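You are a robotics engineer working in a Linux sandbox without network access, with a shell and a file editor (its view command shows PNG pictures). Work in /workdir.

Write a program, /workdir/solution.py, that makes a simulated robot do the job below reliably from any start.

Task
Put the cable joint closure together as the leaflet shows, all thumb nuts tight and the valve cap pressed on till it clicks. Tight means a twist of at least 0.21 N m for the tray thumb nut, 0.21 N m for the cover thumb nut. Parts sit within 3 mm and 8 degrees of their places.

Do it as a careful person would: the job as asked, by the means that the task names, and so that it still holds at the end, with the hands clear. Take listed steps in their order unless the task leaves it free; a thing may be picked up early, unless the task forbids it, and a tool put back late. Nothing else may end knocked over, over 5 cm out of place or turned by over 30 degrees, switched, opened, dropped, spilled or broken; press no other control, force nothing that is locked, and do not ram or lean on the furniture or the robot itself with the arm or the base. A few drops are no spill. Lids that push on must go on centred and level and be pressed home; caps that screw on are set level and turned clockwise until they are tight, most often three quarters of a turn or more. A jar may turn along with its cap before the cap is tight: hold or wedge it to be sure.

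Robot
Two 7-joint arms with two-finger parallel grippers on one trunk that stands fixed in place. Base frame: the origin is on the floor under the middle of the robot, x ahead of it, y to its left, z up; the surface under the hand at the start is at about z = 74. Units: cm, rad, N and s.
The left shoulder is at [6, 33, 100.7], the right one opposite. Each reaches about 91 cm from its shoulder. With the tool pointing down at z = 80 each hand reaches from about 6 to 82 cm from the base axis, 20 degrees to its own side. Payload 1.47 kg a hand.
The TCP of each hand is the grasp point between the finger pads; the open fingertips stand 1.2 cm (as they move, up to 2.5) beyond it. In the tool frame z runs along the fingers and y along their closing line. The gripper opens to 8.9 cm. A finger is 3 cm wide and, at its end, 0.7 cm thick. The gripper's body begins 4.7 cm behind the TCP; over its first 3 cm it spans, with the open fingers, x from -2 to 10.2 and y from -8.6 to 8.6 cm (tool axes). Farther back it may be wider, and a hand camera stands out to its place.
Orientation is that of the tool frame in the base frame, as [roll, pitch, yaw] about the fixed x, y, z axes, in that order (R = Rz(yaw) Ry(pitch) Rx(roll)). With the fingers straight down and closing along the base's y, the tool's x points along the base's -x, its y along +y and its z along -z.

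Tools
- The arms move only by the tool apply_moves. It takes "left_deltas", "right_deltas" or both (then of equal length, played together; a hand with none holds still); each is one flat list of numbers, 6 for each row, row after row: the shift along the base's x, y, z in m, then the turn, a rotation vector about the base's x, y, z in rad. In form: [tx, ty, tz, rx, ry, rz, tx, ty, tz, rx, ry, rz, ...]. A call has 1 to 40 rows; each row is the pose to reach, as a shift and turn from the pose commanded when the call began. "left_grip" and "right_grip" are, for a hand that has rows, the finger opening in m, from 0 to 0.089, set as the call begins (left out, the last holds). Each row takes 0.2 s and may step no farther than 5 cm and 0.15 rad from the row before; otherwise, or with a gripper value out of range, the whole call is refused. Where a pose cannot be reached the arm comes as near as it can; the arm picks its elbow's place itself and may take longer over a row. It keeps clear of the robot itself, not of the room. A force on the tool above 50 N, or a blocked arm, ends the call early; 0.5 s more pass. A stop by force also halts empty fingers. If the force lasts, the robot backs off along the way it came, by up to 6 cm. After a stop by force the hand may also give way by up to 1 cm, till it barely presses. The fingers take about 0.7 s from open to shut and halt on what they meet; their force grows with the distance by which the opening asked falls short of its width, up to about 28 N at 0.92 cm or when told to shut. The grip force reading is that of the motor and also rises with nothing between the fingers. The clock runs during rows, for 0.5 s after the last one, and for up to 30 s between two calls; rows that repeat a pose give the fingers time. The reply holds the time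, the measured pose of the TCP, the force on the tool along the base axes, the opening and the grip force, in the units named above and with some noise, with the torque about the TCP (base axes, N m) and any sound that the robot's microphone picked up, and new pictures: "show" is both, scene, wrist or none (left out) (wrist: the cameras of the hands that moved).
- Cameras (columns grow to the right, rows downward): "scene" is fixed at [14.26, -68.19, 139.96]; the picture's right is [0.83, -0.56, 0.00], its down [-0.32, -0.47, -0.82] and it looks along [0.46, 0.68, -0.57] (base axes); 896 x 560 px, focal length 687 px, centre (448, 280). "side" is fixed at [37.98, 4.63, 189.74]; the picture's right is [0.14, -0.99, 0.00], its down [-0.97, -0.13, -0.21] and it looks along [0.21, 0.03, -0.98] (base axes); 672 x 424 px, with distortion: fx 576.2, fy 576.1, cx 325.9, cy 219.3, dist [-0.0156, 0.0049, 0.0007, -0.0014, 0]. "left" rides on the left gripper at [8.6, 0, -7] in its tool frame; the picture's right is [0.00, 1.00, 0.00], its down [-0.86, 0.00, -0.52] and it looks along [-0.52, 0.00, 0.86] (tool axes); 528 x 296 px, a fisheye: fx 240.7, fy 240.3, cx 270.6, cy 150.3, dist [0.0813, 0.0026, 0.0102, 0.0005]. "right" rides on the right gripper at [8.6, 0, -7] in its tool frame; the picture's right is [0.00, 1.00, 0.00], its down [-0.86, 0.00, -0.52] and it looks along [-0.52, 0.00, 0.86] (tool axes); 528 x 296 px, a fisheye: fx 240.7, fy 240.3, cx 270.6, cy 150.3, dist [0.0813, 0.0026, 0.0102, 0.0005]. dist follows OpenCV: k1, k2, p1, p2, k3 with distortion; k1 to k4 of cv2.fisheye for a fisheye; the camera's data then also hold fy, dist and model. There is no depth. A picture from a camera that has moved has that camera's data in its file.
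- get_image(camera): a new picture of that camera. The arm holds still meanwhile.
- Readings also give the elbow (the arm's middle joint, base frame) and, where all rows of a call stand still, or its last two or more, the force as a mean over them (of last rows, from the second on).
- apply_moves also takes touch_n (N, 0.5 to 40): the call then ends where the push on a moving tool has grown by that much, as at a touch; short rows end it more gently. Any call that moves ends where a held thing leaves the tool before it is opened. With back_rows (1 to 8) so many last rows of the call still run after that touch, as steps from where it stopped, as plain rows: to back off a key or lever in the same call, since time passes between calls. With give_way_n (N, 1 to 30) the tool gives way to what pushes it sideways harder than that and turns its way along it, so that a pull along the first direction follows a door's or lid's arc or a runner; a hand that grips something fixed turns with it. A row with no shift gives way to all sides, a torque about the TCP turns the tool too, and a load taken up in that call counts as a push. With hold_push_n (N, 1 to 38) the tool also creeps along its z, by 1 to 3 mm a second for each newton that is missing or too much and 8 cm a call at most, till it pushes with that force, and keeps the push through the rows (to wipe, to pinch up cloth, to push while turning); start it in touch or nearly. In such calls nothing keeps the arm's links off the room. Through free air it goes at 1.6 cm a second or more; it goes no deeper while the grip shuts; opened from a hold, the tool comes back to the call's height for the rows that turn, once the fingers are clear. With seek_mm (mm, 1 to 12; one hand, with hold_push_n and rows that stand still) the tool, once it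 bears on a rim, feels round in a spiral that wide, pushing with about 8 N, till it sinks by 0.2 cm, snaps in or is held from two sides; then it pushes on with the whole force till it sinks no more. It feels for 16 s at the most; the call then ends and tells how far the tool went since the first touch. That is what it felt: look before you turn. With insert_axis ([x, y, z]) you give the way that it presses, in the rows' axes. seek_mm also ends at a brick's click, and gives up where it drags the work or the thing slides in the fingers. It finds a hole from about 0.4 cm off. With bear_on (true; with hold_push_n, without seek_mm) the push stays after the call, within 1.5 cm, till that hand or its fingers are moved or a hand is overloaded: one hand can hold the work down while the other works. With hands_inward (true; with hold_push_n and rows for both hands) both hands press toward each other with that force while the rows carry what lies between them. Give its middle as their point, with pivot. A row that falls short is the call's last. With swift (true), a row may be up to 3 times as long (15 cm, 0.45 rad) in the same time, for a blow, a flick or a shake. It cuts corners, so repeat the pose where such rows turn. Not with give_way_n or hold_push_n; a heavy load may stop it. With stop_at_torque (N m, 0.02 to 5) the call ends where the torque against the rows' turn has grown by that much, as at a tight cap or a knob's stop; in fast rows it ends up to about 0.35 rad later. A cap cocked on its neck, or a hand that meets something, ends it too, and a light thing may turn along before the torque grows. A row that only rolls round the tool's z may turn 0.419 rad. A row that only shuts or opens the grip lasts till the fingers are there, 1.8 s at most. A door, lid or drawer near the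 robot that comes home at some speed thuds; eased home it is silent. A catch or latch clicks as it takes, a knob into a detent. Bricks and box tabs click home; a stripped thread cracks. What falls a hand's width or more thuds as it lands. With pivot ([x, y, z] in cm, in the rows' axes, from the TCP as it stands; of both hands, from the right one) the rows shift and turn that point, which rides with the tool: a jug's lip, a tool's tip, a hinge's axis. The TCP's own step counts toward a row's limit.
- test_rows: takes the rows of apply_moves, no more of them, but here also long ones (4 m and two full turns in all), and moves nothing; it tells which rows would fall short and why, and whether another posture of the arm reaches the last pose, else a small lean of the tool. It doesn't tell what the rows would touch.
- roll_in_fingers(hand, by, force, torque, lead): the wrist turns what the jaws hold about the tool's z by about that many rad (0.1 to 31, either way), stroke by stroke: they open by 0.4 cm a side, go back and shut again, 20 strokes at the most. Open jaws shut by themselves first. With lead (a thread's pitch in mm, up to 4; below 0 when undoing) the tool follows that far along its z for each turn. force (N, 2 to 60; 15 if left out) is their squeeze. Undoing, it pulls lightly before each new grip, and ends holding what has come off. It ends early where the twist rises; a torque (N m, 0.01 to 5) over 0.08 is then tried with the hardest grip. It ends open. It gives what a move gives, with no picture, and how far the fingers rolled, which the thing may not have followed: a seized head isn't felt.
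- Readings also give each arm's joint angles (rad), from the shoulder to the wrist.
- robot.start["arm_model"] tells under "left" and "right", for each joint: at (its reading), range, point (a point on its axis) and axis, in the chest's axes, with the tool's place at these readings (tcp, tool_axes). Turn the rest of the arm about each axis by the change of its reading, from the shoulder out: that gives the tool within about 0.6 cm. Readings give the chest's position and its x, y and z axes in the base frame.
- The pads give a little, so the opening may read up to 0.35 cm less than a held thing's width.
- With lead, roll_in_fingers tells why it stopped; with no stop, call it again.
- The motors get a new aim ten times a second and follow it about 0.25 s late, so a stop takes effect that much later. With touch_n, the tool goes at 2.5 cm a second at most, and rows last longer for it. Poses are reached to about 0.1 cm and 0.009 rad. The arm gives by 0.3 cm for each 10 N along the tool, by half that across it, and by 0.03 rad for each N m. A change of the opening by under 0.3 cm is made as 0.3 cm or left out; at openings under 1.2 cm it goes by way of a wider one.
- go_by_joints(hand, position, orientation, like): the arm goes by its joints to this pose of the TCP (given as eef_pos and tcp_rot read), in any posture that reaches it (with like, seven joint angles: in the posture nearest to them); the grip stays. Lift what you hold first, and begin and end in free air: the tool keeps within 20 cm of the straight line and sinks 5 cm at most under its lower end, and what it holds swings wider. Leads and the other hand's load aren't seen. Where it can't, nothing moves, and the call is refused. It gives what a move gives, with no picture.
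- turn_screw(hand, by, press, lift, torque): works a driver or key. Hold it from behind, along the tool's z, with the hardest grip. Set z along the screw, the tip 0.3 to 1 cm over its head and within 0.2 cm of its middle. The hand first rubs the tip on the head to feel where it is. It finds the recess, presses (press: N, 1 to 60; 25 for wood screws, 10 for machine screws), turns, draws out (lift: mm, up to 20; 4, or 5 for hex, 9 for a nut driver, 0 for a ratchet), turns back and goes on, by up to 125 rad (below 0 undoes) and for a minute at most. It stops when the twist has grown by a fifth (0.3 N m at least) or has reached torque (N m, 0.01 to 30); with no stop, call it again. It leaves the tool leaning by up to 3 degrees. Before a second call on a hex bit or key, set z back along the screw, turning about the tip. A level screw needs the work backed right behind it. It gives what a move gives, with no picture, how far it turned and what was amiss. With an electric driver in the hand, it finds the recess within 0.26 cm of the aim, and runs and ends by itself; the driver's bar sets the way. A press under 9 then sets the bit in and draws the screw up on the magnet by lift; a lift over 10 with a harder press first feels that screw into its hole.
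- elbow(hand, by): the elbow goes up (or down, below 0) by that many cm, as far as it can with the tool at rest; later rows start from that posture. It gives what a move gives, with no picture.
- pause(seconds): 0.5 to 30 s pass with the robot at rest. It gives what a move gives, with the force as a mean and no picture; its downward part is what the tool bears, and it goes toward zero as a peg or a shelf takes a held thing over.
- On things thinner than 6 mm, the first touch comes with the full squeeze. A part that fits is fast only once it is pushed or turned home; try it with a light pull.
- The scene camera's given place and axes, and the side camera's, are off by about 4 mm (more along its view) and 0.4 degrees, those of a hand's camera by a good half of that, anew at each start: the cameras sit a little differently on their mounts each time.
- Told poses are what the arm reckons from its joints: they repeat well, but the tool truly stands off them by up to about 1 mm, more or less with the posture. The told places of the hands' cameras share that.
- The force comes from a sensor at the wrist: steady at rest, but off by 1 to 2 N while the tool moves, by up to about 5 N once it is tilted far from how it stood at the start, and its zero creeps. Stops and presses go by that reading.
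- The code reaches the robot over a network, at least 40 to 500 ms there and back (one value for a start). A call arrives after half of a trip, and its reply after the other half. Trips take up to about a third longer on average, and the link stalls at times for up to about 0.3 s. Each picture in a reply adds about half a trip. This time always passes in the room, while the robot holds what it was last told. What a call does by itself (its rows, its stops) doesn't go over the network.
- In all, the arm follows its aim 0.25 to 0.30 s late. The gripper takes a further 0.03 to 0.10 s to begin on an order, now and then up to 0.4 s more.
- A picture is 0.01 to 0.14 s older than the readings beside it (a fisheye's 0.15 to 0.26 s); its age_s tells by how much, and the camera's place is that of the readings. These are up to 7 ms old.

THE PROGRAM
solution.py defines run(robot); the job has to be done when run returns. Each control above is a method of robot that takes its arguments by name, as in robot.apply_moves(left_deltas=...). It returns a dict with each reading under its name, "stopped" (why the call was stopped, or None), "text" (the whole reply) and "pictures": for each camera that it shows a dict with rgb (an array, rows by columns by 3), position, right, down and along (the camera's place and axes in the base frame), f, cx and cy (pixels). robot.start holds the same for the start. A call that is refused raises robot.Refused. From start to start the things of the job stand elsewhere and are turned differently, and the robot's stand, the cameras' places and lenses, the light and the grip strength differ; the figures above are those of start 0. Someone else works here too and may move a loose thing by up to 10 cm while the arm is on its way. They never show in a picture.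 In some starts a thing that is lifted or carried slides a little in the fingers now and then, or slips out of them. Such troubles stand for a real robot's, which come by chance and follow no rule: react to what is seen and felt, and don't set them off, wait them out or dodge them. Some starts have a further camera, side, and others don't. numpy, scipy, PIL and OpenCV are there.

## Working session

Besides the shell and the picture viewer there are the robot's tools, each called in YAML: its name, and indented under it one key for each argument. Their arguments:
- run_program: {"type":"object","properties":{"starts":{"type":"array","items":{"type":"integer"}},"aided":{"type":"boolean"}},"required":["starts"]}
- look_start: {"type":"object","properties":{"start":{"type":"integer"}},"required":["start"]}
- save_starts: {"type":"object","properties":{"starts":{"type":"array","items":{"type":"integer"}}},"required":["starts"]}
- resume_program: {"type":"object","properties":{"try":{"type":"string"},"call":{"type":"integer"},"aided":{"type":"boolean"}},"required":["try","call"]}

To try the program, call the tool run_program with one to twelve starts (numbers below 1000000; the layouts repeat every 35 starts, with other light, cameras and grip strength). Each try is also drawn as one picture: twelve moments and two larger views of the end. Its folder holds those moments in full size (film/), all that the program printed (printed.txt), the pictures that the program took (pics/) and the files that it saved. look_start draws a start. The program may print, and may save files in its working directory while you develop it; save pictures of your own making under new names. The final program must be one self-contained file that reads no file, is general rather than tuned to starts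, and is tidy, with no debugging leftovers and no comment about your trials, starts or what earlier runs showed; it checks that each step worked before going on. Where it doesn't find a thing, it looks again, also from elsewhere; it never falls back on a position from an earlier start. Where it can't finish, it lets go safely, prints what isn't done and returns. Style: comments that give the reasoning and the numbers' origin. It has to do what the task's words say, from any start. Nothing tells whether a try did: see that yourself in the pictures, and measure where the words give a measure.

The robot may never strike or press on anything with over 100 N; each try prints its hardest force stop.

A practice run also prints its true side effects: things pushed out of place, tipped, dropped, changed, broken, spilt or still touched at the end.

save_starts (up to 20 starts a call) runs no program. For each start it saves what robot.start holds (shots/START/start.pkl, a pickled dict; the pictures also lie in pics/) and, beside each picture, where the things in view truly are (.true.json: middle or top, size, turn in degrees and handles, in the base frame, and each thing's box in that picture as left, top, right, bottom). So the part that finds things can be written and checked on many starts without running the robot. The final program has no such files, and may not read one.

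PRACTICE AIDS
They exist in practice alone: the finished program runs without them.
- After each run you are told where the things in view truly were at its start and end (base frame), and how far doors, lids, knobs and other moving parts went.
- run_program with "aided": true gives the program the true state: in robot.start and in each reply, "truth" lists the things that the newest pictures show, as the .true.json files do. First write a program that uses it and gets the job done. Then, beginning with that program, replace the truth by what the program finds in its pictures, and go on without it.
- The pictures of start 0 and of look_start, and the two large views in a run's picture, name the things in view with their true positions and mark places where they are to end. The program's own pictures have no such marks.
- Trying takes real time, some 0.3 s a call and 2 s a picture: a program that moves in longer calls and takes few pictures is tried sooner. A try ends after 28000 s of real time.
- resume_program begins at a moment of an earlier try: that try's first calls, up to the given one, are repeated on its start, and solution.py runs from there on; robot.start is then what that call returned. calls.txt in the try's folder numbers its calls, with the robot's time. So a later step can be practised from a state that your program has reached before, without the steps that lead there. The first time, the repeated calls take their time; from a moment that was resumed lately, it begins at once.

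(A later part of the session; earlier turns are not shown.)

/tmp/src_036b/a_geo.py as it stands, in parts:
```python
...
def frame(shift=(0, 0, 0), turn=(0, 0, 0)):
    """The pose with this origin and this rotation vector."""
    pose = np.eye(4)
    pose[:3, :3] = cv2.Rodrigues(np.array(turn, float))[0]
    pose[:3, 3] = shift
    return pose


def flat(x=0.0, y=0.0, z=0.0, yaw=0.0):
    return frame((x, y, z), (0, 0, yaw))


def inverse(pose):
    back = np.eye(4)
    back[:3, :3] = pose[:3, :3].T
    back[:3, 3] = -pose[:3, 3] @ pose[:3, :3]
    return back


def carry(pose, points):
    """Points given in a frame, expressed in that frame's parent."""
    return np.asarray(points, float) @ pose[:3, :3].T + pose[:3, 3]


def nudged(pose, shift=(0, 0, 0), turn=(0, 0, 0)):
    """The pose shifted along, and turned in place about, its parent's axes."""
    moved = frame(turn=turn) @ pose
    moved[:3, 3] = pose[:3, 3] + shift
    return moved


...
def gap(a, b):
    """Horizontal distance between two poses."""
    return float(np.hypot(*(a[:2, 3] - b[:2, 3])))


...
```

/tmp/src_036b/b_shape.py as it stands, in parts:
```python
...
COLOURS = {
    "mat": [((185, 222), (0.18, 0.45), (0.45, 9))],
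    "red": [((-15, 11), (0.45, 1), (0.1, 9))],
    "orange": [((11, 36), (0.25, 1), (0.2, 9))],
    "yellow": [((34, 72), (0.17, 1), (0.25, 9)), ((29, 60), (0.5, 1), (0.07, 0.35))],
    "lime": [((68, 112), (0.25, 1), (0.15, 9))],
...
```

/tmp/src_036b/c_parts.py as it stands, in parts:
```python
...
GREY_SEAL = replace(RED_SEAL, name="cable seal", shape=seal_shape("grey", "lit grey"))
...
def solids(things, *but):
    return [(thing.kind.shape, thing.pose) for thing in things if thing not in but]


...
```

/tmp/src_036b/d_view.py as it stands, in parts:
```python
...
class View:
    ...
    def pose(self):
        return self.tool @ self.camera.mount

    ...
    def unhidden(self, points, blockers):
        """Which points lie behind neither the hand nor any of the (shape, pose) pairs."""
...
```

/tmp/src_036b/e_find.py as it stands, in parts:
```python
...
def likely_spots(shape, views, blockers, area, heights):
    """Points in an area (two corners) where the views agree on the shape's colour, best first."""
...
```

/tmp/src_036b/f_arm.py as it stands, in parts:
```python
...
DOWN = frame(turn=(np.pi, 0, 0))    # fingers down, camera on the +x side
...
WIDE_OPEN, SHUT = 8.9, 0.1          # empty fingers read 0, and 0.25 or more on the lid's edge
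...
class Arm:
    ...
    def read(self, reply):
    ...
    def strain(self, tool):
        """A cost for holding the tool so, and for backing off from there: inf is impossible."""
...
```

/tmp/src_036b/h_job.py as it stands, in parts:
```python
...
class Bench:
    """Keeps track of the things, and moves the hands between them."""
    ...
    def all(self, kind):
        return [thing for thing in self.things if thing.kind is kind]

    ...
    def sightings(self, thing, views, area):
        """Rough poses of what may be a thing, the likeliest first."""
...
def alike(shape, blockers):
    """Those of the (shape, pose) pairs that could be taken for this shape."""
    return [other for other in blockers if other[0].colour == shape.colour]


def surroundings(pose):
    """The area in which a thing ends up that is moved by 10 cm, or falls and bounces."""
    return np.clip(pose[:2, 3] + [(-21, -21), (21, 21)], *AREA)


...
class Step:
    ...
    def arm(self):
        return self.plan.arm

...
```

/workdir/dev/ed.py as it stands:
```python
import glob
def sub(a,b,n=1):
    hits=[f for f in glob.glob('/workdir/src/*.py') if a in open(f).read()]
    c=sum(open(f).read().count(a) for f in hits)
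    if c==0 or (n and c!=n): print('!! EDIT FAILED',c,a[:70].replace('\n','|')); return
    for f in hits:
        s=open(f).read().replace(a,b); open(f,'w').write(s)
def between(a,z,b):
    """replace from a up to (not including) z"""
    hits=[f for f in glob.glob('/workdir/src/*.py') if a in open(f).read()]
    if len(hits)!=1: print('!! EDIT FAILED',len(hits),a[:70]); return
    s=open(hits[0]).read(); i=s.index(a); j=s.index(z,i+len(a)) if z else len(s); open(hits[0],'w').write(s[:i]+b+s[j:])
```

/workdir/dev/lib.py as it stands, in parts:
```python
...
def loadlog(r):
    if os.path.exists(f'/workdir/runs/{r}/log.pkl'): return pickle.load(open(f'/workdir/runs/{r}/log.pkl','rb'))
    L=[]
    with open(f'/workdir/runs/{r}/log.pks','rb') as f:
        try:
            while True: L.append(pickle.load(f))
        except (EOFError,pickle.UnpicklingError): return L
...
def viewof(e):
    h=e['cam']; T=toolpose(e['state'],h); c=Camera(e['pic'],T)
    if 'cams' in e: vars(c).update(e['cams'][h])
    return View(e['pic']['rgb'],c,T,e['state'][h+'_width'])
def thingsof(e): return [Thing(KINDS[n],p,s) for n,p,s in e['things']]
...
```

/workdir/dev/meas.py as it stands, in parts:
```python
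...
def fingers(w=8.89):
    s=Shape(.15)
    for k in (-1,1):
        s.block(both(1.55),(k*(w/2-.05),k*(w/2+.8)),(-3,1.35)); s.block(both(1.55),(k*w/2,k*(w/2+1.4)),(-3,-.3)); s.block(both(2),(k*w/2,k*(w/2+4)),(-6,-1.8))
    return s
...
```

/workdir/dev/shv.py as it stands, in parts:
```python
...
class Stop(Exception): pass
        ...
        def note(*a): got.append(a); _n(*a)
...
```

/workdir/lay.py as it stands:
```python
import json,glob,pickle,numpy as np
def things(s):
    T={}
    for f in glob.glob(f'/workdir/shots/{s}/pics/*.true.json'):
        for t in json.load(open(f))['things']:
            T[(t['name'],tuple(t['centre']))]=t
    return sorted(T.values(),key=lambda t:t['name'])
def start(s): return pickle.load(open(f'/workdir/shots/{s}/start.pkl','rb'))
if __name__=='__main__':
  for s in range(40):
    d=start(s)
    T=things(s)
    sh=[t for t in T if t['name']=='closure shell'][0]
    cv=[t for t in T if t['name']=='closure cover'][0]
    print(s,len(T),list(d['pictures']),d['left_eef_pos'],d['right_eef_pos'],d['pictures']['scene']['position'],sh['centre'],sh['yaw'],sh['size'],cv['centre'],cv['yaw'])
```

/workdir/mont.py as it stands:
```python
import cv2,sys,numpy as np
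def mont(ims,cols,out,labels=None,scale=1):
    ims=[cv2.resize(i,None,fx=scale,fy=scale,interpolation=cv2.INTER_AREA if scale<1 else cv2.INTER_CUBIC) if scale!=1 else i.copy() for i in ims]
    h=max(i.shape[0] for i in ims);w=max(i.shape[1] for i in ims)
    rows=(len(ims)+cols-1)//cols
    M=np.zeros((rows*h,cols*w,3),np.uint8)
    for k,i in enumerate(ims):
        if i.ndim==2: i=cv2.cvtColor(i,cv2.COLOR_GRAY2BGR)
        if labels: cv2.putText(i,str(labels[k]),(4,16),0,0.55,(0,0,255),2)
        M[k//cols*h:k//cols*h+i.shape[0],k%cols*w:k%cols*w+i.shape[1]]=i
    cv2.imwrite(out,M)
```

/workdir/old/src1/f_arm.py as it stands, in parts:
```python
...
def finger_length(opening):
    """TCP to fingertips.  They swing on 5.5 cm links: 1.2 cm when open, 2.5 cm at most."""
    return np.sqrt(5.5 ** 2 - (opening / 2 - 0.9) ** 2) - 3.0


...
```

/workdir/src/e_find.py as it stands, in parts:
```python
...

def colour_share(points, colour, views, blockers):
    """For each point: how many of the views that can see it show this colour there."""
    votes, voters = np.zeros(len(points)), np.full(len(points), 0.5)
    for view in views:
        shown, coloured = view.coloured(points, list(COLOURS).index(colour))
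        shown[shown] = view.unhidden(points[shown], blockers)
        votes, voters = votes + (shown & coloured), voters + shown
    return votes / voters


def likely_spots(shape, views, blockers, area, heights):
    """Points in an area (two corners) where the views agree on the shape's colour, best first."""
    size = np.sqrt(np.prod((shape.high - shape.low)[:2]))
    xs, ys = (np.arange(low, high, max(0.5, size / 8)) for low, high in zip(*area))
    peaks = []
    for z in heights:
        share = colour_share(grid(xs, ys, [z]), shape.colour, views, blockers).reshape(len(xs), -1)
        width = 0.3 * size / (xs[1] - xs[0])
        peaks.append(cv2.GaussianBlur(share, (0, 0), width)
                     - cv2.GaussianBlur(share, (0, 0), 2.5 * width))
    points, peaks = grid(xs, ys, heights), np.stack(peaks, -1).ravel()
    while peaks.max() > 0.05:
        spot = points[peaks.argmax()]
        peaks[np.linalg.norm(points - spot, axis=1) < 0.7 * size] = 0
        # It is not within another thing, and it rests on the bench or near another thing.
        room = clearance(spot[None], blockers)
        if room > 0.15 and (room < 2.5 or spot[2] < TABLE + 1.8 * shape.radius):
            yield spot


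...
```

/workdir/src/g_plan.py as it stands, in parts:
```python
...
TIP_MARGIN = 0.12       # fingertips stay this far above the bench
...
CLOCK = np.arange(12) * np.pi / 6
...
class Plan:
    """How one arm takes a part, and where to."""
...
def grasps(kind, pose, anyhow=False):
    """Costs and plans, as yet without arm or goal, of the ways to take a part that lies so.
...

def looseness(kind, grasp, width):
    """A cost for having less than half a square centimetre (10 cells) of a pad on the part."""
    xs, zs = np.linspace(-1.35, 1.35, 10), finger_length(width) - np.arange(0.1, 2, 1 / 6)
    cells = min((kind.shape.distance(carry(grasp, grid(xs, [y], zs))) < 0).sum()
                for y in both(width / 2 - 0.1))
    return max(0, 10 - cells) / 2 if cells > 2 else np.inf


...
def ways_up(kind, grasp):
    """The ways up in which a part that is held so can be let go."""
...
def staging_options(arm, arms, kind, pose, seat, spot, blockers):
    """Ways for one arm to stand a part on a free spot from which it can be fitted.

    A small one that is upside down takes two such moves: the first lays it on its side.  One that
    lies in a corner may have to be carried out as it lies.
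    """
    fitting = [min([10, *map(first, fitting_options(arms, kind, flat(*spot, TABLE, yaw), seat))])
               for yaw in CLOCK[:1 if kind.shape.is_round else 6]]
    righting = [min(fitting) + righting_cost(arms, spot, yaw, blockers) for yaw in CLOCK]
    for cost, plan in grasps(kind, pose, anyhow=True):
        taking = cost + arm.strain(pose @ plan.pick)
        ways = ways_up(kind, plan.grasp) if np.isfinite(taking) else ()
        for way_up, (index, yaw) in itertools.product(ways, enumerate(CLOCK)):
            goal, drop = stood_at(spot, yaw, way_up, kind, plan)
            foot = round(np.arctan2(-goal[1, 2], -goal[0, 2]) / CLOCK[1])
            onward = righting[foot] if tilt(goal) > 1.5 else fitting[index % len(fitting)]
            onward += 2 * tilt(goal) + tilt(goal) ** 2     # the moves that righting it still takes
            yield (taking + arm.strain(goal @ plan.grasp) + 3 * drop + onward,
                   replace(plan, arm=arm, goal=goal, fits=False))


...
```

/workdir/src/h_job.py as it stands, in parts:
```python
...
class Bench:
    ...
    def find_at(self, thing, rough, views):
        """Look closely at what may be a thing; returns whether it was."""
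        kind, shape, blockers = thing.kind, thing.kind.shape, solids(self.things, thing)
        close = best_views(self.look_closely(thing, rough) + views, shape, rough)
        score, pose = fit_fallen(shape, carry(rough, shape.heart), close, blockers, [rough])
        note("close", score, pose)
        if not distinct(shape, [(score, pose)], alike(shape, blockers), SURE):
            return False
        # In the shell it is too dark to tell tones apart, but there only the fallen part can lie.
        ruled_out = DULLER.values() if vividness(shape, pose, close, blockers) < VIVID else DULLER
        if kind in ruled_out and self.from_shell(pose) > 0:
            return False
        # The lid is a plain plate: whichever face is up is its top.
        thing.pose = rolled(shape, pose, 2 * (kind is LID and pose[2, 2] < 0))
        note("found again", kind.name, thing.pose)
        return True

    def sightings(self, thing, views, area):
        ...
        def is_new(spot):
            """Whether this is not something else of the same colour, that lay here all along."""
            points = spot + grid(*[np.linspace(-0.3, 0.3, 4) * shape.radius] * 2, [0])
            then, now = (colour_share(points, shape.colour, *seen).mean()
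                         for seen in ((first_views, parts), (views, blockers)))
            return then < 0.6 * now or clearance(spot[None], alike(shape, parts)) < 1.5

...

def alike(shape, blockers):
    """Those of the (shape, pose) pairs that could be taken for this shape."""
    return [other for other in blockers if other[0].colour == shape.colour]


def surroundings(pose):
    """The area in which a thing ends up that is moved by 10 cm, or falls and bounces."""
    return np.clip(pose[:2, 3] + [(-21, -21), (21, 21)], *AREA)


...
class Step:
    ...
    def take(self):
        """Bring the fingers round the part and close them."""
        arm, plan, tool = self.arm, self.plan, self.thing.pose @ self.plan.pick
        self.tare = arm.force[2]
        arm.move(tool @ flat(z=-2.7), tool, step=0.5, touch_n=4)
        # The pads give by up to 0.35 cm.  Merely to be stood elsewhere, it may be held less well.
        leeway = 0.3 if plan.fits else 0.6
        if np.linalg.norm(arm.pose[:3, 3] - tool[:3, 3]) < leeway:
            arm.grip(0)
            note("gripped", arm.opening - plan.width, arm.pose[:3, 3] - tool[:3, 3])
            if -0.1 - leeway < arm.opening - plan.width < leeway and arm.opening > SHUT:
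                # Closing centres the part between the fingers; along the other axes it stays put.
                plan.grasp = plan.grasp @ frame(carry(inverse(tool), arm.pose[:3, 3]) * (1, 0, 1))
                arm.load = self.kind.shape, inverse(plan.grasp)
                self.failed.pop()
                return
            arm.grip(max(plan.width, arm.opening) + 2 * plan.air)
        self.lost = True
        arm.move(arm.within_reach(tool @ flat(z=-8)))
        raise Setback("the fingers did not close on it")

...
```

```bash
cd /workdir && cat dev/lib.py dev/surv.py dev/note.py | cut -c1-220; ls dev; cat src/a_geo.py
```

```text
import glob,pickle,sys,json,os,time
sys.path.insert(0,'/workdir')
exec(open('/workdir/dev/note.py').read())
for f in sorted(glob.glob('/workdir/src/*.py')): exec(compile(open(f).read(),f,'exec'))
from mont import mont
np.set_printoptions(precision=3,suppress=True,linewidth=170)
def toolpose(st,h): return frame(st[h+'_eef_pos'],Rotation.from_euler('xyz',st[h+'_tcp_rot']).as_rotvec())
def loadlog(r):
    if os.path.exists(f'/workdir/runs/{r}/log.pkl'): return pickle.load(open(f'/workdir/runs/{r}/log.pkl','rb'))
    L=[]
    with open(f'/workdir/runs/{r}/log.pks','rb') as f:
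        try:
            while True: L.append(pickle.load(f))
        except (EOFError,pickle.UnpicklingError): return L
def mkviews(L,cams=None):
    cams={} if cams is None else cams; V=[]
    for e in L:
        h=e['cam']
        if h not in('left','right'): continue
        T=toolpose(e['state'],h)
        if h not in cams: cams[h]=Camera(e['pic'],T)
        V.append(View(e['pic']['rgb'],cams[h],T,e['state'][h+'_width']))
    return V
def overlay(view,items,scale=2,blockers=(),crop=None):
    im=cv2.resize(np.clip(view.rgb,0,255).astype(np.uint8)[...,::-1],None,fx=scale,fy=scale,interpolation=cv2.INTER_CUBIC)
    for sh,P in items:
        pts,_=visible_edges(view,sh,P,list(blockers))
        for u,v in view.pixels(carry(P,pts)): cv2.circle(im,(int(((u+.5)*scale-.5)*8),int(((v+.5)*scale-.5)*8)),6,(255,0,255),-1,cv2.LINE_AA,3)
    if crop:
        sh,P=items[0]; c=view.pixels(carry(P,sh.middle))*scale; im=cv2.getRectSubPix(im,(crop,crop),(float(c[0]),float(c[1])))
    return im
KINDS={k.name:k for k in list(globals().values()) if isinstance(k,Kind)}
def viewof(e):
    h=e['cam']; T=toolpose(e['state'],h); c=Camera(e['pic'],T)
    if 'cams' in e: vars(c).update(e['cams'][h])
    return View(e['pic']['rgb'],c,T,e['state'][h+'_width'])
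def thingsof(e): return [Thing(KINDS[n],p,s) for n,p,s in e['things']]
def entries(r,*idx):
    out={}
    with open(glob.glob(f'/workdir/runs/{r}')[0]+'/log.pks','rb') as f:
        for i in range(max(idx)+1):
            e=pickle.load(f)
            if i in idx: out[i]=e
    return [out[i] for i in idx]
# cached calibrated cameras for the survey runs
import lay
class R:
    start=lay.start(0)
    class Refused(Exception): pass
SURV={int(d[-3:])%35:d for d in sorted(glob.glob('/workdir/runs/01[234]_start*'))}
def surveyed(n):
    d=SURV[n]; cams={}; V=mkviews(loadlog(os.path.basename(d)),cams)[:16]; S=thingsof(pickle.load(open(d+'/survey.pkl','rb')))
    if not os.path.exists(d+'/cams.pkl'):
        P=S[0].pose
        for h,c in cams.items():
            for _ in range(2): calibrate(c,SHELL.shape,P,best_views([v for v in V if v.camera is c],SHELL.shape,P,6))
        pickle.dump({h:{k:vars(c)[k] for k in('mount','focal','centre')} for h,c in cams.items()},open(d+'/cams.pkl','wb'))
    for h,c in pickle.load(open(d+'/cams.pkl','rb')).items(): vars(cams[h]).update(c)
    return V,S
def _fmt(a):
    import numpy as np
    if isinstance(a,np.ndarray) and a.shape==(4,4):
        t=np.degrees(np.arccos(np.clip(abs(a[2,2]) if False else a[2,2],-1,1)))
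        return '<%.2f,%.2f,%.2f y%.1f t%.1f>'%(*a[:3,3],np.degrees(np.arctan2(a[1,0],a[0,0])),t)
    if isinstance(a,np.ndarray): return str(a.round(3).tolist()).replace(' ','')
    if isinstance(a,(float,np.floating)): return '%.3f'%a
    return str(a)
_NOTE=[None]
def note(*a):
    if _NOTE[0] is not False: print('#',*map(_fmt,a),file=_NOTE[0],flush=True)
base0.py
caselib.py
cases.py
cast.py
col.py
drop.py
drop2.py
drop3.py
e1.py
e2.py
e3.py
e4.py
e5.py
e6.py
ed.py
lib.py
m1.py
m2.py
meas.py
mkresume.py
note.py
resume.py
shv.py
spy.py
surv.py
tri.py
x.py
"""Assemble the cable joint closure as its leaflet shows.

Order (leaflet panels 2 to 7): four seals, desiccant cartridge and earth link, the splice trays
(blue, orange, green, brown from the bottom up), tray lid and its brass nut, the cover, its four
yellow nuts and the valve cap.

Everything is found by fitting small CAD-like models to the edges in the hand cameras' pictures.
Lengths are in cm, angles in rad, forces in N.  A pose is a 4 x 4 matrix.
"""
import itertools
from contextlib import suppress
from dataclasses import dataclass, replace

import cv2
import numpy as np
from scipy.spatial import cKDTree
from scipy.spatial.transform import Rotation

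TABLE = 74.0    # height of the bench top, from the task


# ------------------------------------------------------------------------------------------------
# Poses
# ------------------------------------------------------------------------------------------------

def frame(shift=(0, 0, 0), turn=(0, 0, 0)):
    """The pose with this origin and this rotation vector."""
    pose = np.eye(4)
    pose[:3, :3] = cv2.Rodrigues(np.array(turn, float))[0]
    pose[:3, 3] = shift
    return pose


def flat(x=0.0, y=0.0, z=0.0, yaw=0.0):
    return frame((x, y, z), (0, 0, yaw))


def inverse(pose):
    back = np.eye(4)
    back[:3, :3] = pose[:3, :3].T
    back[:3, 3] = -pose[:3, 3] @ pose[:3, :3]
    return back


def carry(pose, points):
    """Points given in a frame, expressed in that frame's parent."""
    return np.asarray(points, float) @ pose[:3, :3].T + pose[:3, 3]


def nudged(pose, shift=(0, 0, 0), turn=(0, 0, 0)):
    """The pose shifted along, and turned in place about, its parent's axes."""
    moved = frame(turn=turn) @ pose
    moved[:3, 3] = pose[:3, 3] + shift
    return moved


def raised(pose, by):
    return nudged(pose, (0, 0, by))


def turn_between(a, b):
    """The rotation vector, in the parent's axes, that takes pose a to pose b."""
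    return Rotation.from_matrix(b[:3, :3] @ a[:3, :3].T).as_rotvec()


def angle_between(a, b):
    return float(np.linalg.norm(turn_between(a, b)))


def tilt(pose):
    """The angle between a pose's z and straight up."""
    return float(np.arccos(np.clip(pose[2, 2], -1, 1)))


def gap(a, b):
    """Horizontal distance between two poses."""
    return float(np.hypot(*(a[:2, 3] - b[:2, 3])))


def wrap(angle):
    return (angle + np.pi) % (2 * np.pi) - np.pi


def unit(vectors):
    return vectors / (np.linalg.norm(vectors, axis=-1, keepdims=True) + 1e-12)


def first(pair):
    return pair[0]


def grid(*axes):
    return np.stack(np.meshgrid(*axes, indexing="ij"), -1).reshape(-1, len(axes))
```

```bash
cd /workdir && python3 - <<'E'
exec(open('/workdir/dev/ed.py').read())
between('def alike(shape, blockers):','def surroundings(','')
sub('alike(shape, blockers)','alike(shape.colour, blockers)',2)
sub('alike(shape, parts)','alike(shape.colour, parts)')
between('def colour_share(','def likely_spots(','''def alike(colour, blockers):
    """Those of the (shape, pose) pairs that have this colour."""
    return [(shape, pose) for shape, pose in blockers if shape.colour == colour]


def colour_share(points, colour, views, blockers):
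    """For each point: how many of the views that can see it show this colour there."""
    votes, voters = np.zeros(len(points)), np.full(len(points), 0.5)
    for view in views:
        shown, coloured = view.coloured(points, list(COLOURS).index(colour))
        shown[shown] = view.unhidden(points[shown], blockers)
        # Nor has a view a say if a known thing of that colour is behind the point.
        shown[shown] = view.unhidden(2 * points[shown] - view.pose[:3, 3], alike(colour, blockers))
        votes, voters = votes + (shown & coloured), voters + shown
    return votes / voters


''')
E
sed -n 178,200p runs/037_start546/trace.txt | cut -c1-60,150-260
cat > /tmp/t7.py <<'E'
exec(open('/workdir/dev/lib.py').read())
exec(open('/workdir/dev/surv.py').read())
L=loadlog('037_start546'); 
a=int(sys.argv[1]); e=L[a]; b=Bench(R); b.things=thingsof(e); b.clutter=e['clutter'].astype(float)
b.at_first=[viewof(dict(x,cams=e['cams'])) for x in L[:18] if x['cam'] in('left','right')], solids(thingsof(L[19]))
V=[viewof(x) for x in L[a:a+4]]
t=min(b.all(GREY_SEAL),key=lambda t:gap(t.pose,flat(60,3)))
for p in b.sightings(t,V,surroundings(t.pose)): note('S',p)
E
```

```text
# SETBACK cable seal it slipped out of the fingers
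39 t=139.5 swift=True right=12x[-14.63,-54.17,9.01,0.0,0.0,0.2,1.1,-0.2]
40 t=143.3 swift=True left_grip=0.089 left=13x[14.66,-45.84,0.6,0.5,-0.2,1.6,0.1,1.0,-2.2]
    pic 25 left
41 t=146.6 swift=True left_grip=0.089 left=12x[0.01,0.01,0.00.5,1.6,0.3,1.1,-0.2]
    pic 26 left
42 t=150.0 swift=True left_grip=0.089 left=12x[-0.0,-0.01,-07,-0.9,1.6,0.6,1.1,1.8]
    pic 27 left
# close 0.277 <59.52,3.19,81.89 y-75.9 t88.6>
#    cand lit grey 0.277 <59.52,3.19,81.89 y-75.9 t88.6> 3.0
43 t=158.9 elbow hand=left by=30 -> p=[58.65,4.21,88.14] F=[reach, approached as far as the arm can: row 1
44 t=161.9 swift=True left_grip=0.089 left=11x[-16.71,-8.21,[1.0,0.0,-0.1,2.2,-0.6,0.7,1.3]
    pic 28 left
45 t=164.6 swift=True left_grip=0.089 left=9x[24.01,0.03,0.06,-0.1,1.5,-0.3,0.7,0.8]
    pic 29 left
46 t=166.9 swift=True left_grip=0.089 left=7x[0.01,16.01,-0.,0.3,-0.2,1.9,-0.2,0.5,0.5]
    pic 30 left
47 t=169.6 swift=True left_grip=0.089 left=9x[-24.01,-0.01,-,-0.3,-0.1,2.6,-0.5,0.5,1.0]
    pic 31 left
#    cand lit grey 0.692 <48.18,-3.23,74.00 y64.7 t0.0> -0.4
#    cand lit grey 0.691 <48.18,-3.23,74.00 y64.7 t0.0> -0.4
#    cand lit grey 0.691 <48.18,-3.23,74.00 y64.7 t0.0> -0.4
#    cand lit grey 0.690 <48.18,-3.22,74.00 y-115.3 t0.0> -0
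```

```bash
cd /workdir && python3 /tmp/t7.py 28; python3 /tmp/t7.py 66; sed -n 1,45p src/b_shape.py; cat dev/caselib.py | head -60; head -30 dev/cases.py | cut -c1-200
```

```text
#    cand lit grey 0.662 <64.38,-2.55,77.67 y168.2 t69.9> 3.000
#    cand lit grey 0.619 <64.39,-2.30,80.18 y-42.7 t143.9> 3.000
#    cand lit grey 0.530 <54.62,-18.30,80.16 y1.1 t87.5> 3.000
#    cand lit grey 0.406 <60.66,-1.05,74.00 y3.2 t0.0> 3.000
#    cand lit grey 0.330 <65.58,-3.60,78.21 y146.6 t130.3> 3.000
#    cand lit grey 0.146 <75.24,-10.93,75.45 y-67.0 t90.3> 3.000
#    cand lit grey 0.137 <72.75,-10.19,76.80 y-87.8 t88.2> 3.000
# S <64.38,-2.55,77.67 y168.2 t69.9>
# S <54.62,-18.30,80.16 y1.1 t87.5>
# S <60.66,-1.05,74.00 y3.2 t0.0>
#    cand lit grey 0.603 <61.73,-2.98,77.05 y137.3 t80.7> 3.000
#    cand lit grey 0.551 <62.79,-2.11,74.00 y67.2 t0.0> 3.000
#    cand lit grey 0.547 <62.82,-2.11,74.00 y68.5 t0.0> 3.000
#    cand lit grey 0.539 <61.07,-2.75,78.18 y-28.1 t86.7> 3.000
#    cand lit grey 0.523 <60.88,-3.44,80.49 y176.4 t107.7> 3.000
#    cand lit grey 0.509 <62.39,-3.32,80.12 y142.4 t27.4> 3.000
#    cand lit grey 0.315 <63.61,-4.19,76.10 y-34.8 t158.4> 3.000
#    cand lit grey 0.115 <74.41,-10.00,76.19 y175.5 t17.8> 3.000
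# S <61.73,-2.98,77.05 y137.3 t80.7>
# S <62.39,-3.32,80.12 y142.4 t27.4>
# ------------------------------------------------------------------------------------------------
# Models
# ------------------------------------------------------------------------------------------------

# Ranges of hue (degrees), saturation and value, in pictures balanced on the blue bench mat.  They
# are wide enough for the gripper's shadow, so brass counts as yellow and brown as orange.
HUES = (-30, 330)
COLOURS = {
    "mat": [((185, 222), (0.18, 0.45), (0.45, 9))],
    "red": [((-15, 11), (0.45, 1), (0.1, 9))],
    "orange": [((11, 36), (0.25, 1), (0.2, 9))],
    "yellow": [((34, 72), (0.17, 1), (0.25, 9)), ((29, 60), (0.5, 1), (0.07, 0.35))],
    "lime": [((68, 112), (0.25, 1), (0.15, 9))],
    "green": [((115, 165), (0.28, 1), (0.15, 9))],
    "blue": [((212, 240), (0.47, 1), (0.15, 9))],
    "white": [(HUES, (0, 0.17), (0.9, 9))],
    "pale": [(HUES, (0, 0.21), (0.55, 9))],
    "grey": [(HUES, (0, 0.22), (0.2, 1.05))],
    "lit grey": [(HUES, (0, 0.2), (0.52, 0.95))],   # the shell stays under 0.5
    "dark": [(HUES, (0, 0.3), (0, 0.6))],
    "colourless": [(HUES, (0, 0.19), (0, 9))],
    "any": [(HUES, (0, 1), (0, 9))],
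}
COLOURS["brassy"] = COLOURS["yellow"] + COLOURS["white"]    # brass may mirror a lamp


class Shape:
    """Coloured boxes and upright cylinders, and points along the edges a camera can see."""

    def __init__(self, spacing=1.0, colour="dark", swing=np.pi / 2):
        self.spacing = spacing  # between the edge points
        self.colour = colour    # the main colour, by which the thing is looked for
        self.swing = swing      # how far it may stand turned, either way
        self.marks = None       # lines that tell its top from its underside
        self.boxes, self.box_colours = np.zeros((0, 2, 3)), []
        self.rods, self.rod_colours = np.zeros((0, 5)), []
        self.points, self.tangents = np.zeros((0, 3)), np.zeros((0, 3))
        self.low, self.high = np.full(3, np.inf), np.full(3, -np.inf)

    @property
    def middle(self):
        return (self.low + self.high) / 2

    @property
    def radius(self):
exec(open('/workdir/dev/lib.py').read()); _NOTE[0]=False
TN={'blanking seal':'blanking seal','cable seal':'cable seal','cartridge':'desiccant cartridge','earth link':'earth link','tray lid':'tray lid','cover':'closure cover','tray thumb nut':'tray thumb nut','cover thumb nut':'cover thumb nut','valve cap':'none'}
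def cases(pat='*'):
    for f in sorted(glob.glob(f'/workdir/cases/{pat}.pkl')):
        D=pickle.load(open(f,'rb'))
        for n,es in D['cases'].items():
            e=es[-1]; k=KINDS[e['kind']]; T=thingsof(e)
            th=max([t for t in T if t.kind is k and t.seat is None],key=lambda t:t.pose[2,3])
            tr=[t for x in es for t in x['state'].get('truth',[]) if t['name']==TN.get(k.name,'splice tray')]
            tr=[t for t in tr if all(np.linalg.norm(carry(o.pose,o.kind.shape.middle)-t['centre'])>0.9 for o in T if o is not th and TN.get(o.kind.name,'splice tray')==t['name'])]
            tr=min(tr,key=lambda t:np.linalg.norm(th.pose[:2,3]-t['centre'][:2]),default=None)
            yield f'{f[-7:-4]}@{n}',D,es,T,th,tr
import pickle,re,os,sys
def extract(r):
    """the survey's pictures and the three pictures of each look_around"""
    lines=open(f'/workdir/runs/{r}/trace.txt').read().split('\n'); want={}; pics=[]; drop=None; survey=None; n=0
    for l in lines:
        if (m:=re.match(r'(\d+) t=',l)): n=int(m[1])
        if l.startswith('    pic'):
            pics.append(int(l.split()[1]))
            if drop is not None and len(pics)-drop[0]==3: want[drop[1]]=pics[-3:]; drop=None
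        if l.startswith('# PLAN') and survey is None: survey=pics[:]
        if l.startswith('# SETBACK DROP'): drop=(len(pics),n)
    need=set(survey)|{i for v in want.values() for i in v}; E={}
    with open(f'/workdir/runs/{r}/log.pks','rb') as f:
        for i in range(max(need)+1):
            e=pickle.load(f)
            if i in need: E[i]=e
    pickle.dump(dict(survey=[E[i] for i in survey if E[i]['cam'] in('left','right')],cases={k:[E[i] for i in v] for k,v in want.items()}),open(f'/workdir/cases/{r}.pkl','wb'))
    print(r,len(want))
for r in sys.argv[1:]: extract(r)
```

```bash
cd /workdir && python3 - <<'E'
exec(open('/workdir/dev/ed.py').read())
sub('''def looseness(kind, grasp, width):''','''def snatches(shape, pose, seat):
    """Costs and plans of taking a part by whatever corners it offers, square to the shell's walls.

    Between those and the posts there is no other way in.  The part may swing round in the fingers.
    """
    points, middle = carry(pose, shape.points), carry(pose, shape.middle)
    for yaw, edge, bite in itertools.product(CLOCK, np.arange(-3, 4) / 2, (1.0, 0.5)):
        tips = max(middle[2] - bite, points[:, 2].min() + 2 * TIP_MARGIN)
        tool = nudged(seat @ DOWN, np.r_[middle[:2], tips] - seat[:3, 3], (0, 0, yaw))
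        across = carry(inverse(tool), points)[:, 1]
        width = np.ptp(across)
        pick = inverse(pose) @ tool @ frame((edge, across.min() + width / 2, -finger_length(width)))
        yield 9 + 2 * (edge ** 2 - bite), Plan(pick, pick, width, False)


def looseness(kind, grasp, width):''')
sub('''    for cost, plan in grasps(kind, pose, anyhow=True):
        taking = cost + arm.strain(pose @ plan.pick)
        ways = ways_up(kind, plan.grasp) if np.isfinite(taking) else ()
        for way_up, (index, yaw) in itertools.product(ways, enumerate(CLOCK)):
''','''    options = [(cost, plan, ways_up(kind, plan.grasp)) for cost, plan in grasps(kind, pose, True)]
    if kind.shape.radius < 5:
        options += [(cost, plan, [pose]) for cost, plan in snatches(kind.shape, pose, seat)]
    for cost, plan, ways in options:
        taking = cost + arm.strain(pose @ plan.pick)
        if np.isinf(taking):
            continue
        for way_up, (index, yaw) in itertools.product(ways, enumerate(CLOCK)):
''')
sub('''            if -0.1 - leeway < arm.opening - plan.width < leeway and arm.opening > SHUT:
''','''            narrowest = plan.width if plan.fits else min(self.kind.shape.high - self.kind.shape.low)
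            if max(narrowest - 0.4, SHUT) < arm.opening < plan.width + leeway:
''')
E
cat src/f_arm.py; sed -n 45,202p src/b_shape.py | grep -n "def \|\"\"\""
```

```text
# ------------------------------------------------------------------------------------------------
# Arms
# ------------------------------------------------------------------------------------------------

DOWN = frame(turn=(np.pi, 0, 0))    # fingers down, camera on the +x side
WRIST_RANGE = 2.7                   # the last joint stops at 3.05 rad either way
MAX_LEAN = 1.1                      # leaning farther brings the hand's body down on the bench
WIDE_OPEN, SHUT = 8.9, 0.1          # empty fingers read 0, and 0.25 or more on the lid's edge


class Setback(Exception):
    """Something went wrong that another attempt may mend."""


class Slipped(Setback):
    """The part is no longer between the fingers."""

    def __init__(self):
        super().__init__("it slipped out of the fingers")


class FellShort(Setback):
    """The arm cannot get there from the posture that it is in."""


class Bumped(Setback):
    """The hand met something where there should have been free air."""


class Astray(Setback):
    """The part is nowhere to be seen, or lies where no hand can get at it."""


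def lean_and_yaw(tool):
    """A tool pose as a yaw of the downward tool, then a lean about a level axis."""
    lean = unit(np.array([tool[1, 2], -tool[0, 2], 0])) * (np.pi - tilt(tool))
    upright = frame(turn=-lean) @ tool
    return lean, np.arctan2(upright[1, 0], upright[0, 0])


class Arm:
    """One arm: its latest readings, what it can reach, and straight moves between poses."""

    def __init__(self, robot, hand):
        self.robot, self.hand = robot, hand
        chest = frame(robot.start["chest position"])
        chest[:3, :3] = np.array(robot.start["chest axes"]).T
        self.shoulder = carry(chest, robot.start["arm_model"][hand]["point"][0])
        self.side = np.sign(self.shoulder[1])
        self.read(robot.start)
        self.aim = self.pose    # the commanded pose, from which all rows count
        self.camera = Camera(robot.start["pictures"][hand], self.pose)
        self.load = None    # the held part's shape, and its pose in the tool's frame

    @property
    def holding(self):
        return self.load is not None

    def read(self, reply):
        value = {key[len(self.hand) + 1:]: reply[key] for key in reply if key.startswith(self.hand)}
        turn = Rotation.from_euler("xyz", value["tcp_rot"])
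        self.pose = frame(value["eef_pos"], turn.as_rotvec())
        self.opening = value["width"]
        self.force = np.array(value["contact_force"])
        self.torque = np.array(value["wrist_torque"])
        self.joints = np.array(value["joint angles"])
        # How far the wrist is wound anticlockwise from having the camera away from the shoulder.
        self.wound = self.joints[6] * self.side
        return reply

    def view(self, reply):
        return View(reply["pictures"][self.hand]["rgb"], self.camera, self.pose, self.opening)

    def bearing(self, tool):
        x, y = tool[:2, 3] - self.shoulder[:2]
        return np.arctan2(y, x)

    def slack(self, tool):
        """How much farther the arm could stretch.

        From the arm model: the wrist lies 24.7 cm behind the TCP and 7.6 cm off the tool's axis,
        and gets 64.9 cm from the shoulder; the last half centimetre is left unused.
        """
        x, y, z = carry(inverse(tool), self.shoulder)
        return 64.4 - np.hypot(z + 24.7, np.hypot(x, y) - 7.6)

    def outward(self, pose):
        """How much of a pose's z points away from the shoulder."""
        return pose[:2, 2] @ unit(pose[:2, 3] - self.shoulder[:2])

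    def winding(self, tool):
        """How far the wrist would be wound with the tool in this pose."""
        return wrap(lean_and_yaw(tool)[1] - self.bearing(tool))

    def strain(self, tool):
        """A cost for holding the tool so, and for backing off from there: inf is impossible."""
        lean, wound, slack = np.pi - tilt(tool), abs(self.winding(tool)), self.slack(tool)
        if slack < 0 or lean > MAX_LEAN or wound > WRIST_RANGE:
            return np.inf
        # The nearer the hand, the steeper the forearm; a tool in line with it makes the wrist flip.
        if not -0.55 < self.outward(tool) < 0.83 - 0.015 * slack:
            return np.inf
        # The wrist gets no nearer than 26 cm to its shoulder, and has to stay ahead of the other.
        if (self.slack(tool @ flat(z=-4)) < -0.5 or self.slack(tool @ flat(z=-10)) > 38
                or carry(tool, (0, 0, -35))[0] < 20):
            return np.inf
        across = max(0, -self.side * self.bearing(tool) - 0.6)
        return 1.8 * lean + 0.4 * lean ** 2 + 0.02 * wound ** 4 + 0.5 * np.exp(-slack / 2) + across

    def within_reach(self, tool):
        """The pose, leaned outward as far as it takes to get there."""
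        axis = np.array([np.sin(self.bearing(tool)), -np.cos(self.bearing(tool)), 0])
        while self.slack(tool) < 0 and tilt(tool) > np.pi - MAX_LEAN:
            tool = nudged(tool, turn=0.02 * axis)
        return tool

    def path(self, waypoints, step, turn_step):
        """Row poses along straight lines; the wrist turns the way that avoids its end stop."""
        here, rows = self.aim, []
        lean, yaw = lean_and_yaw(here)
        unwrapped = self.bearing(here) + self.wound
        yaw = unwrapped + wrap(yaw - unwrapped)
        for there in waypoints:
            new_lean, new_yaw = lean_and_yaw(there)
            nearest = yaw if abs(wrap(new_yaw - yaw)) < 0.3 else self.bearing(there)
            new_yaw = nearest + wrap(new_yaw - nearest)
            shift = there[:3, 3] - here[:3, 3]
            turn = abs(new_yaw - yaw) + np.linalg.norm(new_lean - lean)
            count = max(1, int(np.ceil(max(np.linalg.norm(shift) / step, turn / turn_step))))
            for t in np.arange(1, count + 1) / count:
                rows.append(frame(here[:3, 3] + t * shift, lean + t * (new_lean - lean))
                            @ flat(yaw=yaw + t * (new_yaw - yaw)) @ DOWN)
            here, lean, yaw = there, new_lean, new_yaw
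        return rows

    def play(self, rows, opening=None, anchored=False, **options):
        """Send row poses, 40 to a call, and keep track of the commanded pose.

        No reply tells that pose, so after a stop or a push it is taken from the measured one,
        and put right by later moves unless the hand is then anchored to something fixed.
        """
        if opening is not None:
            options[self.hand + "_grip"] = float(np.clip(opening, 0, WIDE_OPEN)) / 100
        for start in range(0, len(rows), 40):
            some = rows[start:start + 40]
            deltas = [np.r_[(row[:3, 3] - self.aim[:3, 3]) / 100, turn_between(self.aim, row)]
                      for row in some]
            options[self.hand + "_deltas"] = np.concatenate(deltas).tolist()
            reply = self.read(self.robot.apply_moves(**options))
            stop = reply["stopped"] or ""
            if stop or "hold_push_n" in options:
                self.aim = self.pose
                if "left the tool" in stop:
                    raise Slipped
                if "passed its limit" in stop or "was blocked" in stop:
                    raise Bumped("the %s hand bumped into something" % self.hand)
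                break
            miss, twist = self.pose[:3, 3] - some[-1][:3, 3], turn_between(some[-1], self.pose)
            error = max(np.linalg.norm(miss), 10 * np.linalg.norm(twist))
            # A miss of under 1.5 mm is mostly the arm's own play; a larger one is in the count.
            trust = 0 if anchored else 0.3 if error < 0.15 else 1
            self.aim = nudged(some[-1], trust * miss, trust * twist)
            if error > 2.5:     # a hard push leaves up to 1.6 cm in the count
                raise FellShort("the %s arm fell short" % self.hand)
        return reply

    def move(self, *waypoints, step=4.5, **options):
        """Go through the waypoints in rows just inside the limits of 5 cm and 0.15 rad."""
        return self.play(self.path(waypoints, step, 0.3 if "swift" in options else 0.14), **options)

    def feel(self, goal, force=4.0, step=0.45):
        """Move gently toward a pose; returns how far short of it the tool met something."""
        stopped = self.move(goal, step=step, touch_n=force)["stopped"]
        return np.linalg.norm(self.pose[:3, 3] - goal[:3, 3]) if stopped else 0.0

    def push(self, force, **options):
        """Press straight down for 1.6 s."""
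        return self.play([self.aim] * 8, hold_push_n=force, insert_axis=[0, 0, -1], **options)

    def grip(self, opening):
        return self.move(self.aim, opening=opening)

    def look(self, *waypoints, **options):
        """Move, then take a picture.  Two still rows cover the picture's age and the arm's lag."""
        reply = self.move(*waypoints, waypoints[-1], waypoints[-1], show="wrist", **options)
        if reply["stopped"]:
            raise Setback("the %s hand met something" % self.hand)
        return self.view(reply)

    def screw(self, angle, shift=(0, 0, 0), step=0.41, **options):
        """Turn clockwise about the tool's axis; the first, still row lets the fingers finish."""
        shares = np.linspace(0, 1, int(np.ceil(abs(angle) / step)) + 1)
        rows = [nudged(self.aim @ flat(yaw=t * angle), t * np.array(shift)) for t in shares]
        return self.play(rows, **options)

    def straighten(self):
        """Bring the elbow back up.  Left to itself it drifts aside until a joint meets its stop."""
        if max(abs(self.joints[[2, 4]])) > 1.8:
            self.unfold()
        elif abs(np.sin(self.joints[1]) * np.sin(self.joints[2])) > 0.3:
            self.read(self.robot.elbow(hand=self.hand, by=30))
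            self.aim = self.pose

    def unfold(self):
        """Rise well clear of everything, then go by joints to the plain, elbow-up posture."""
        bearing, height = self.bearing(self.pose), TABLE + 26
        with suppress(Setback):
            self.move(self.within_reach(raised(self.aim, height - self.aim[2, 3])))
        place = self.shoulder[:2] + 48 * np.array([np.cos(bearing), np.sin(bearing)])
        self.read(self.robot.go_by_joints(
            hand=self.hand, position=[*place, height], orientation=[np.pi, 0, bearing],
            like=[-self.side * bearing, 0, 0, 1.6, 0, 1.5, 0]))
        self.aim = self.pose


1:    def radius(self):
5:    def is_round(self):
6:        """Round parts look the same at any yaw, all others after half a turn."""
10:    def is_plate(self):
11:        """Whether it is a tray or the lid, which are 14 cm long."""
15:    def colours(self):
19:    def heart(self):
20:        """The middle of what has the main colour, if that is one solid; else of the whole."""
25:    def _edge(self, points, tangents):
29:    def _solid(self, low, high, colour):
33:    def line(self, a, b):
38:    def loop(self, corners, z):
42:    def circle(self, x, y, z, radius):
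48:    def prism(self, corners, low, high):
54:    def block(self, xs, ys, zs, colour=None):
55:        """A solid box whose edges are not used."""
60:    def box(self, xs, ys, zs, colour=None):
64:    def rod(self, x, y, radius, low, high, colour=None):
65:        """A solid cylinder whose rims are not used."""
70:    def cylinder(self, x, y, radius, low, high, colour=None):
75:    def face(self, z):
76:        """Start the marks, which lie on the end face at this height and show only from its side."""
81:    def edges(self, eye):
82:        """Edge points and directions, with the outlines that the cylinders show to this eye."""
96:    def _entries(self, eye, points, grown):
97:        """Where each ray from the eye (0) through a point (1) enters each solid; else inf."""
101:        def slab(low, high, axis):
106:        def shared(*spans):
120:    def entry(self, eye, points, grown=0.0):
123:    def patches(self, eye):
124:        """An even spread of surface points that the eye sees, their colours, and points beside."""
135:    def box_distance(self, points):
136:        """How far each point is from the box around the whole shape; below 0 inside it."""
140:    def distance(self, points):
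141:        """How far each point is from the solid; below 0 inside it."""
151:def rectangle(xs, ys):
155:def both(half):
```

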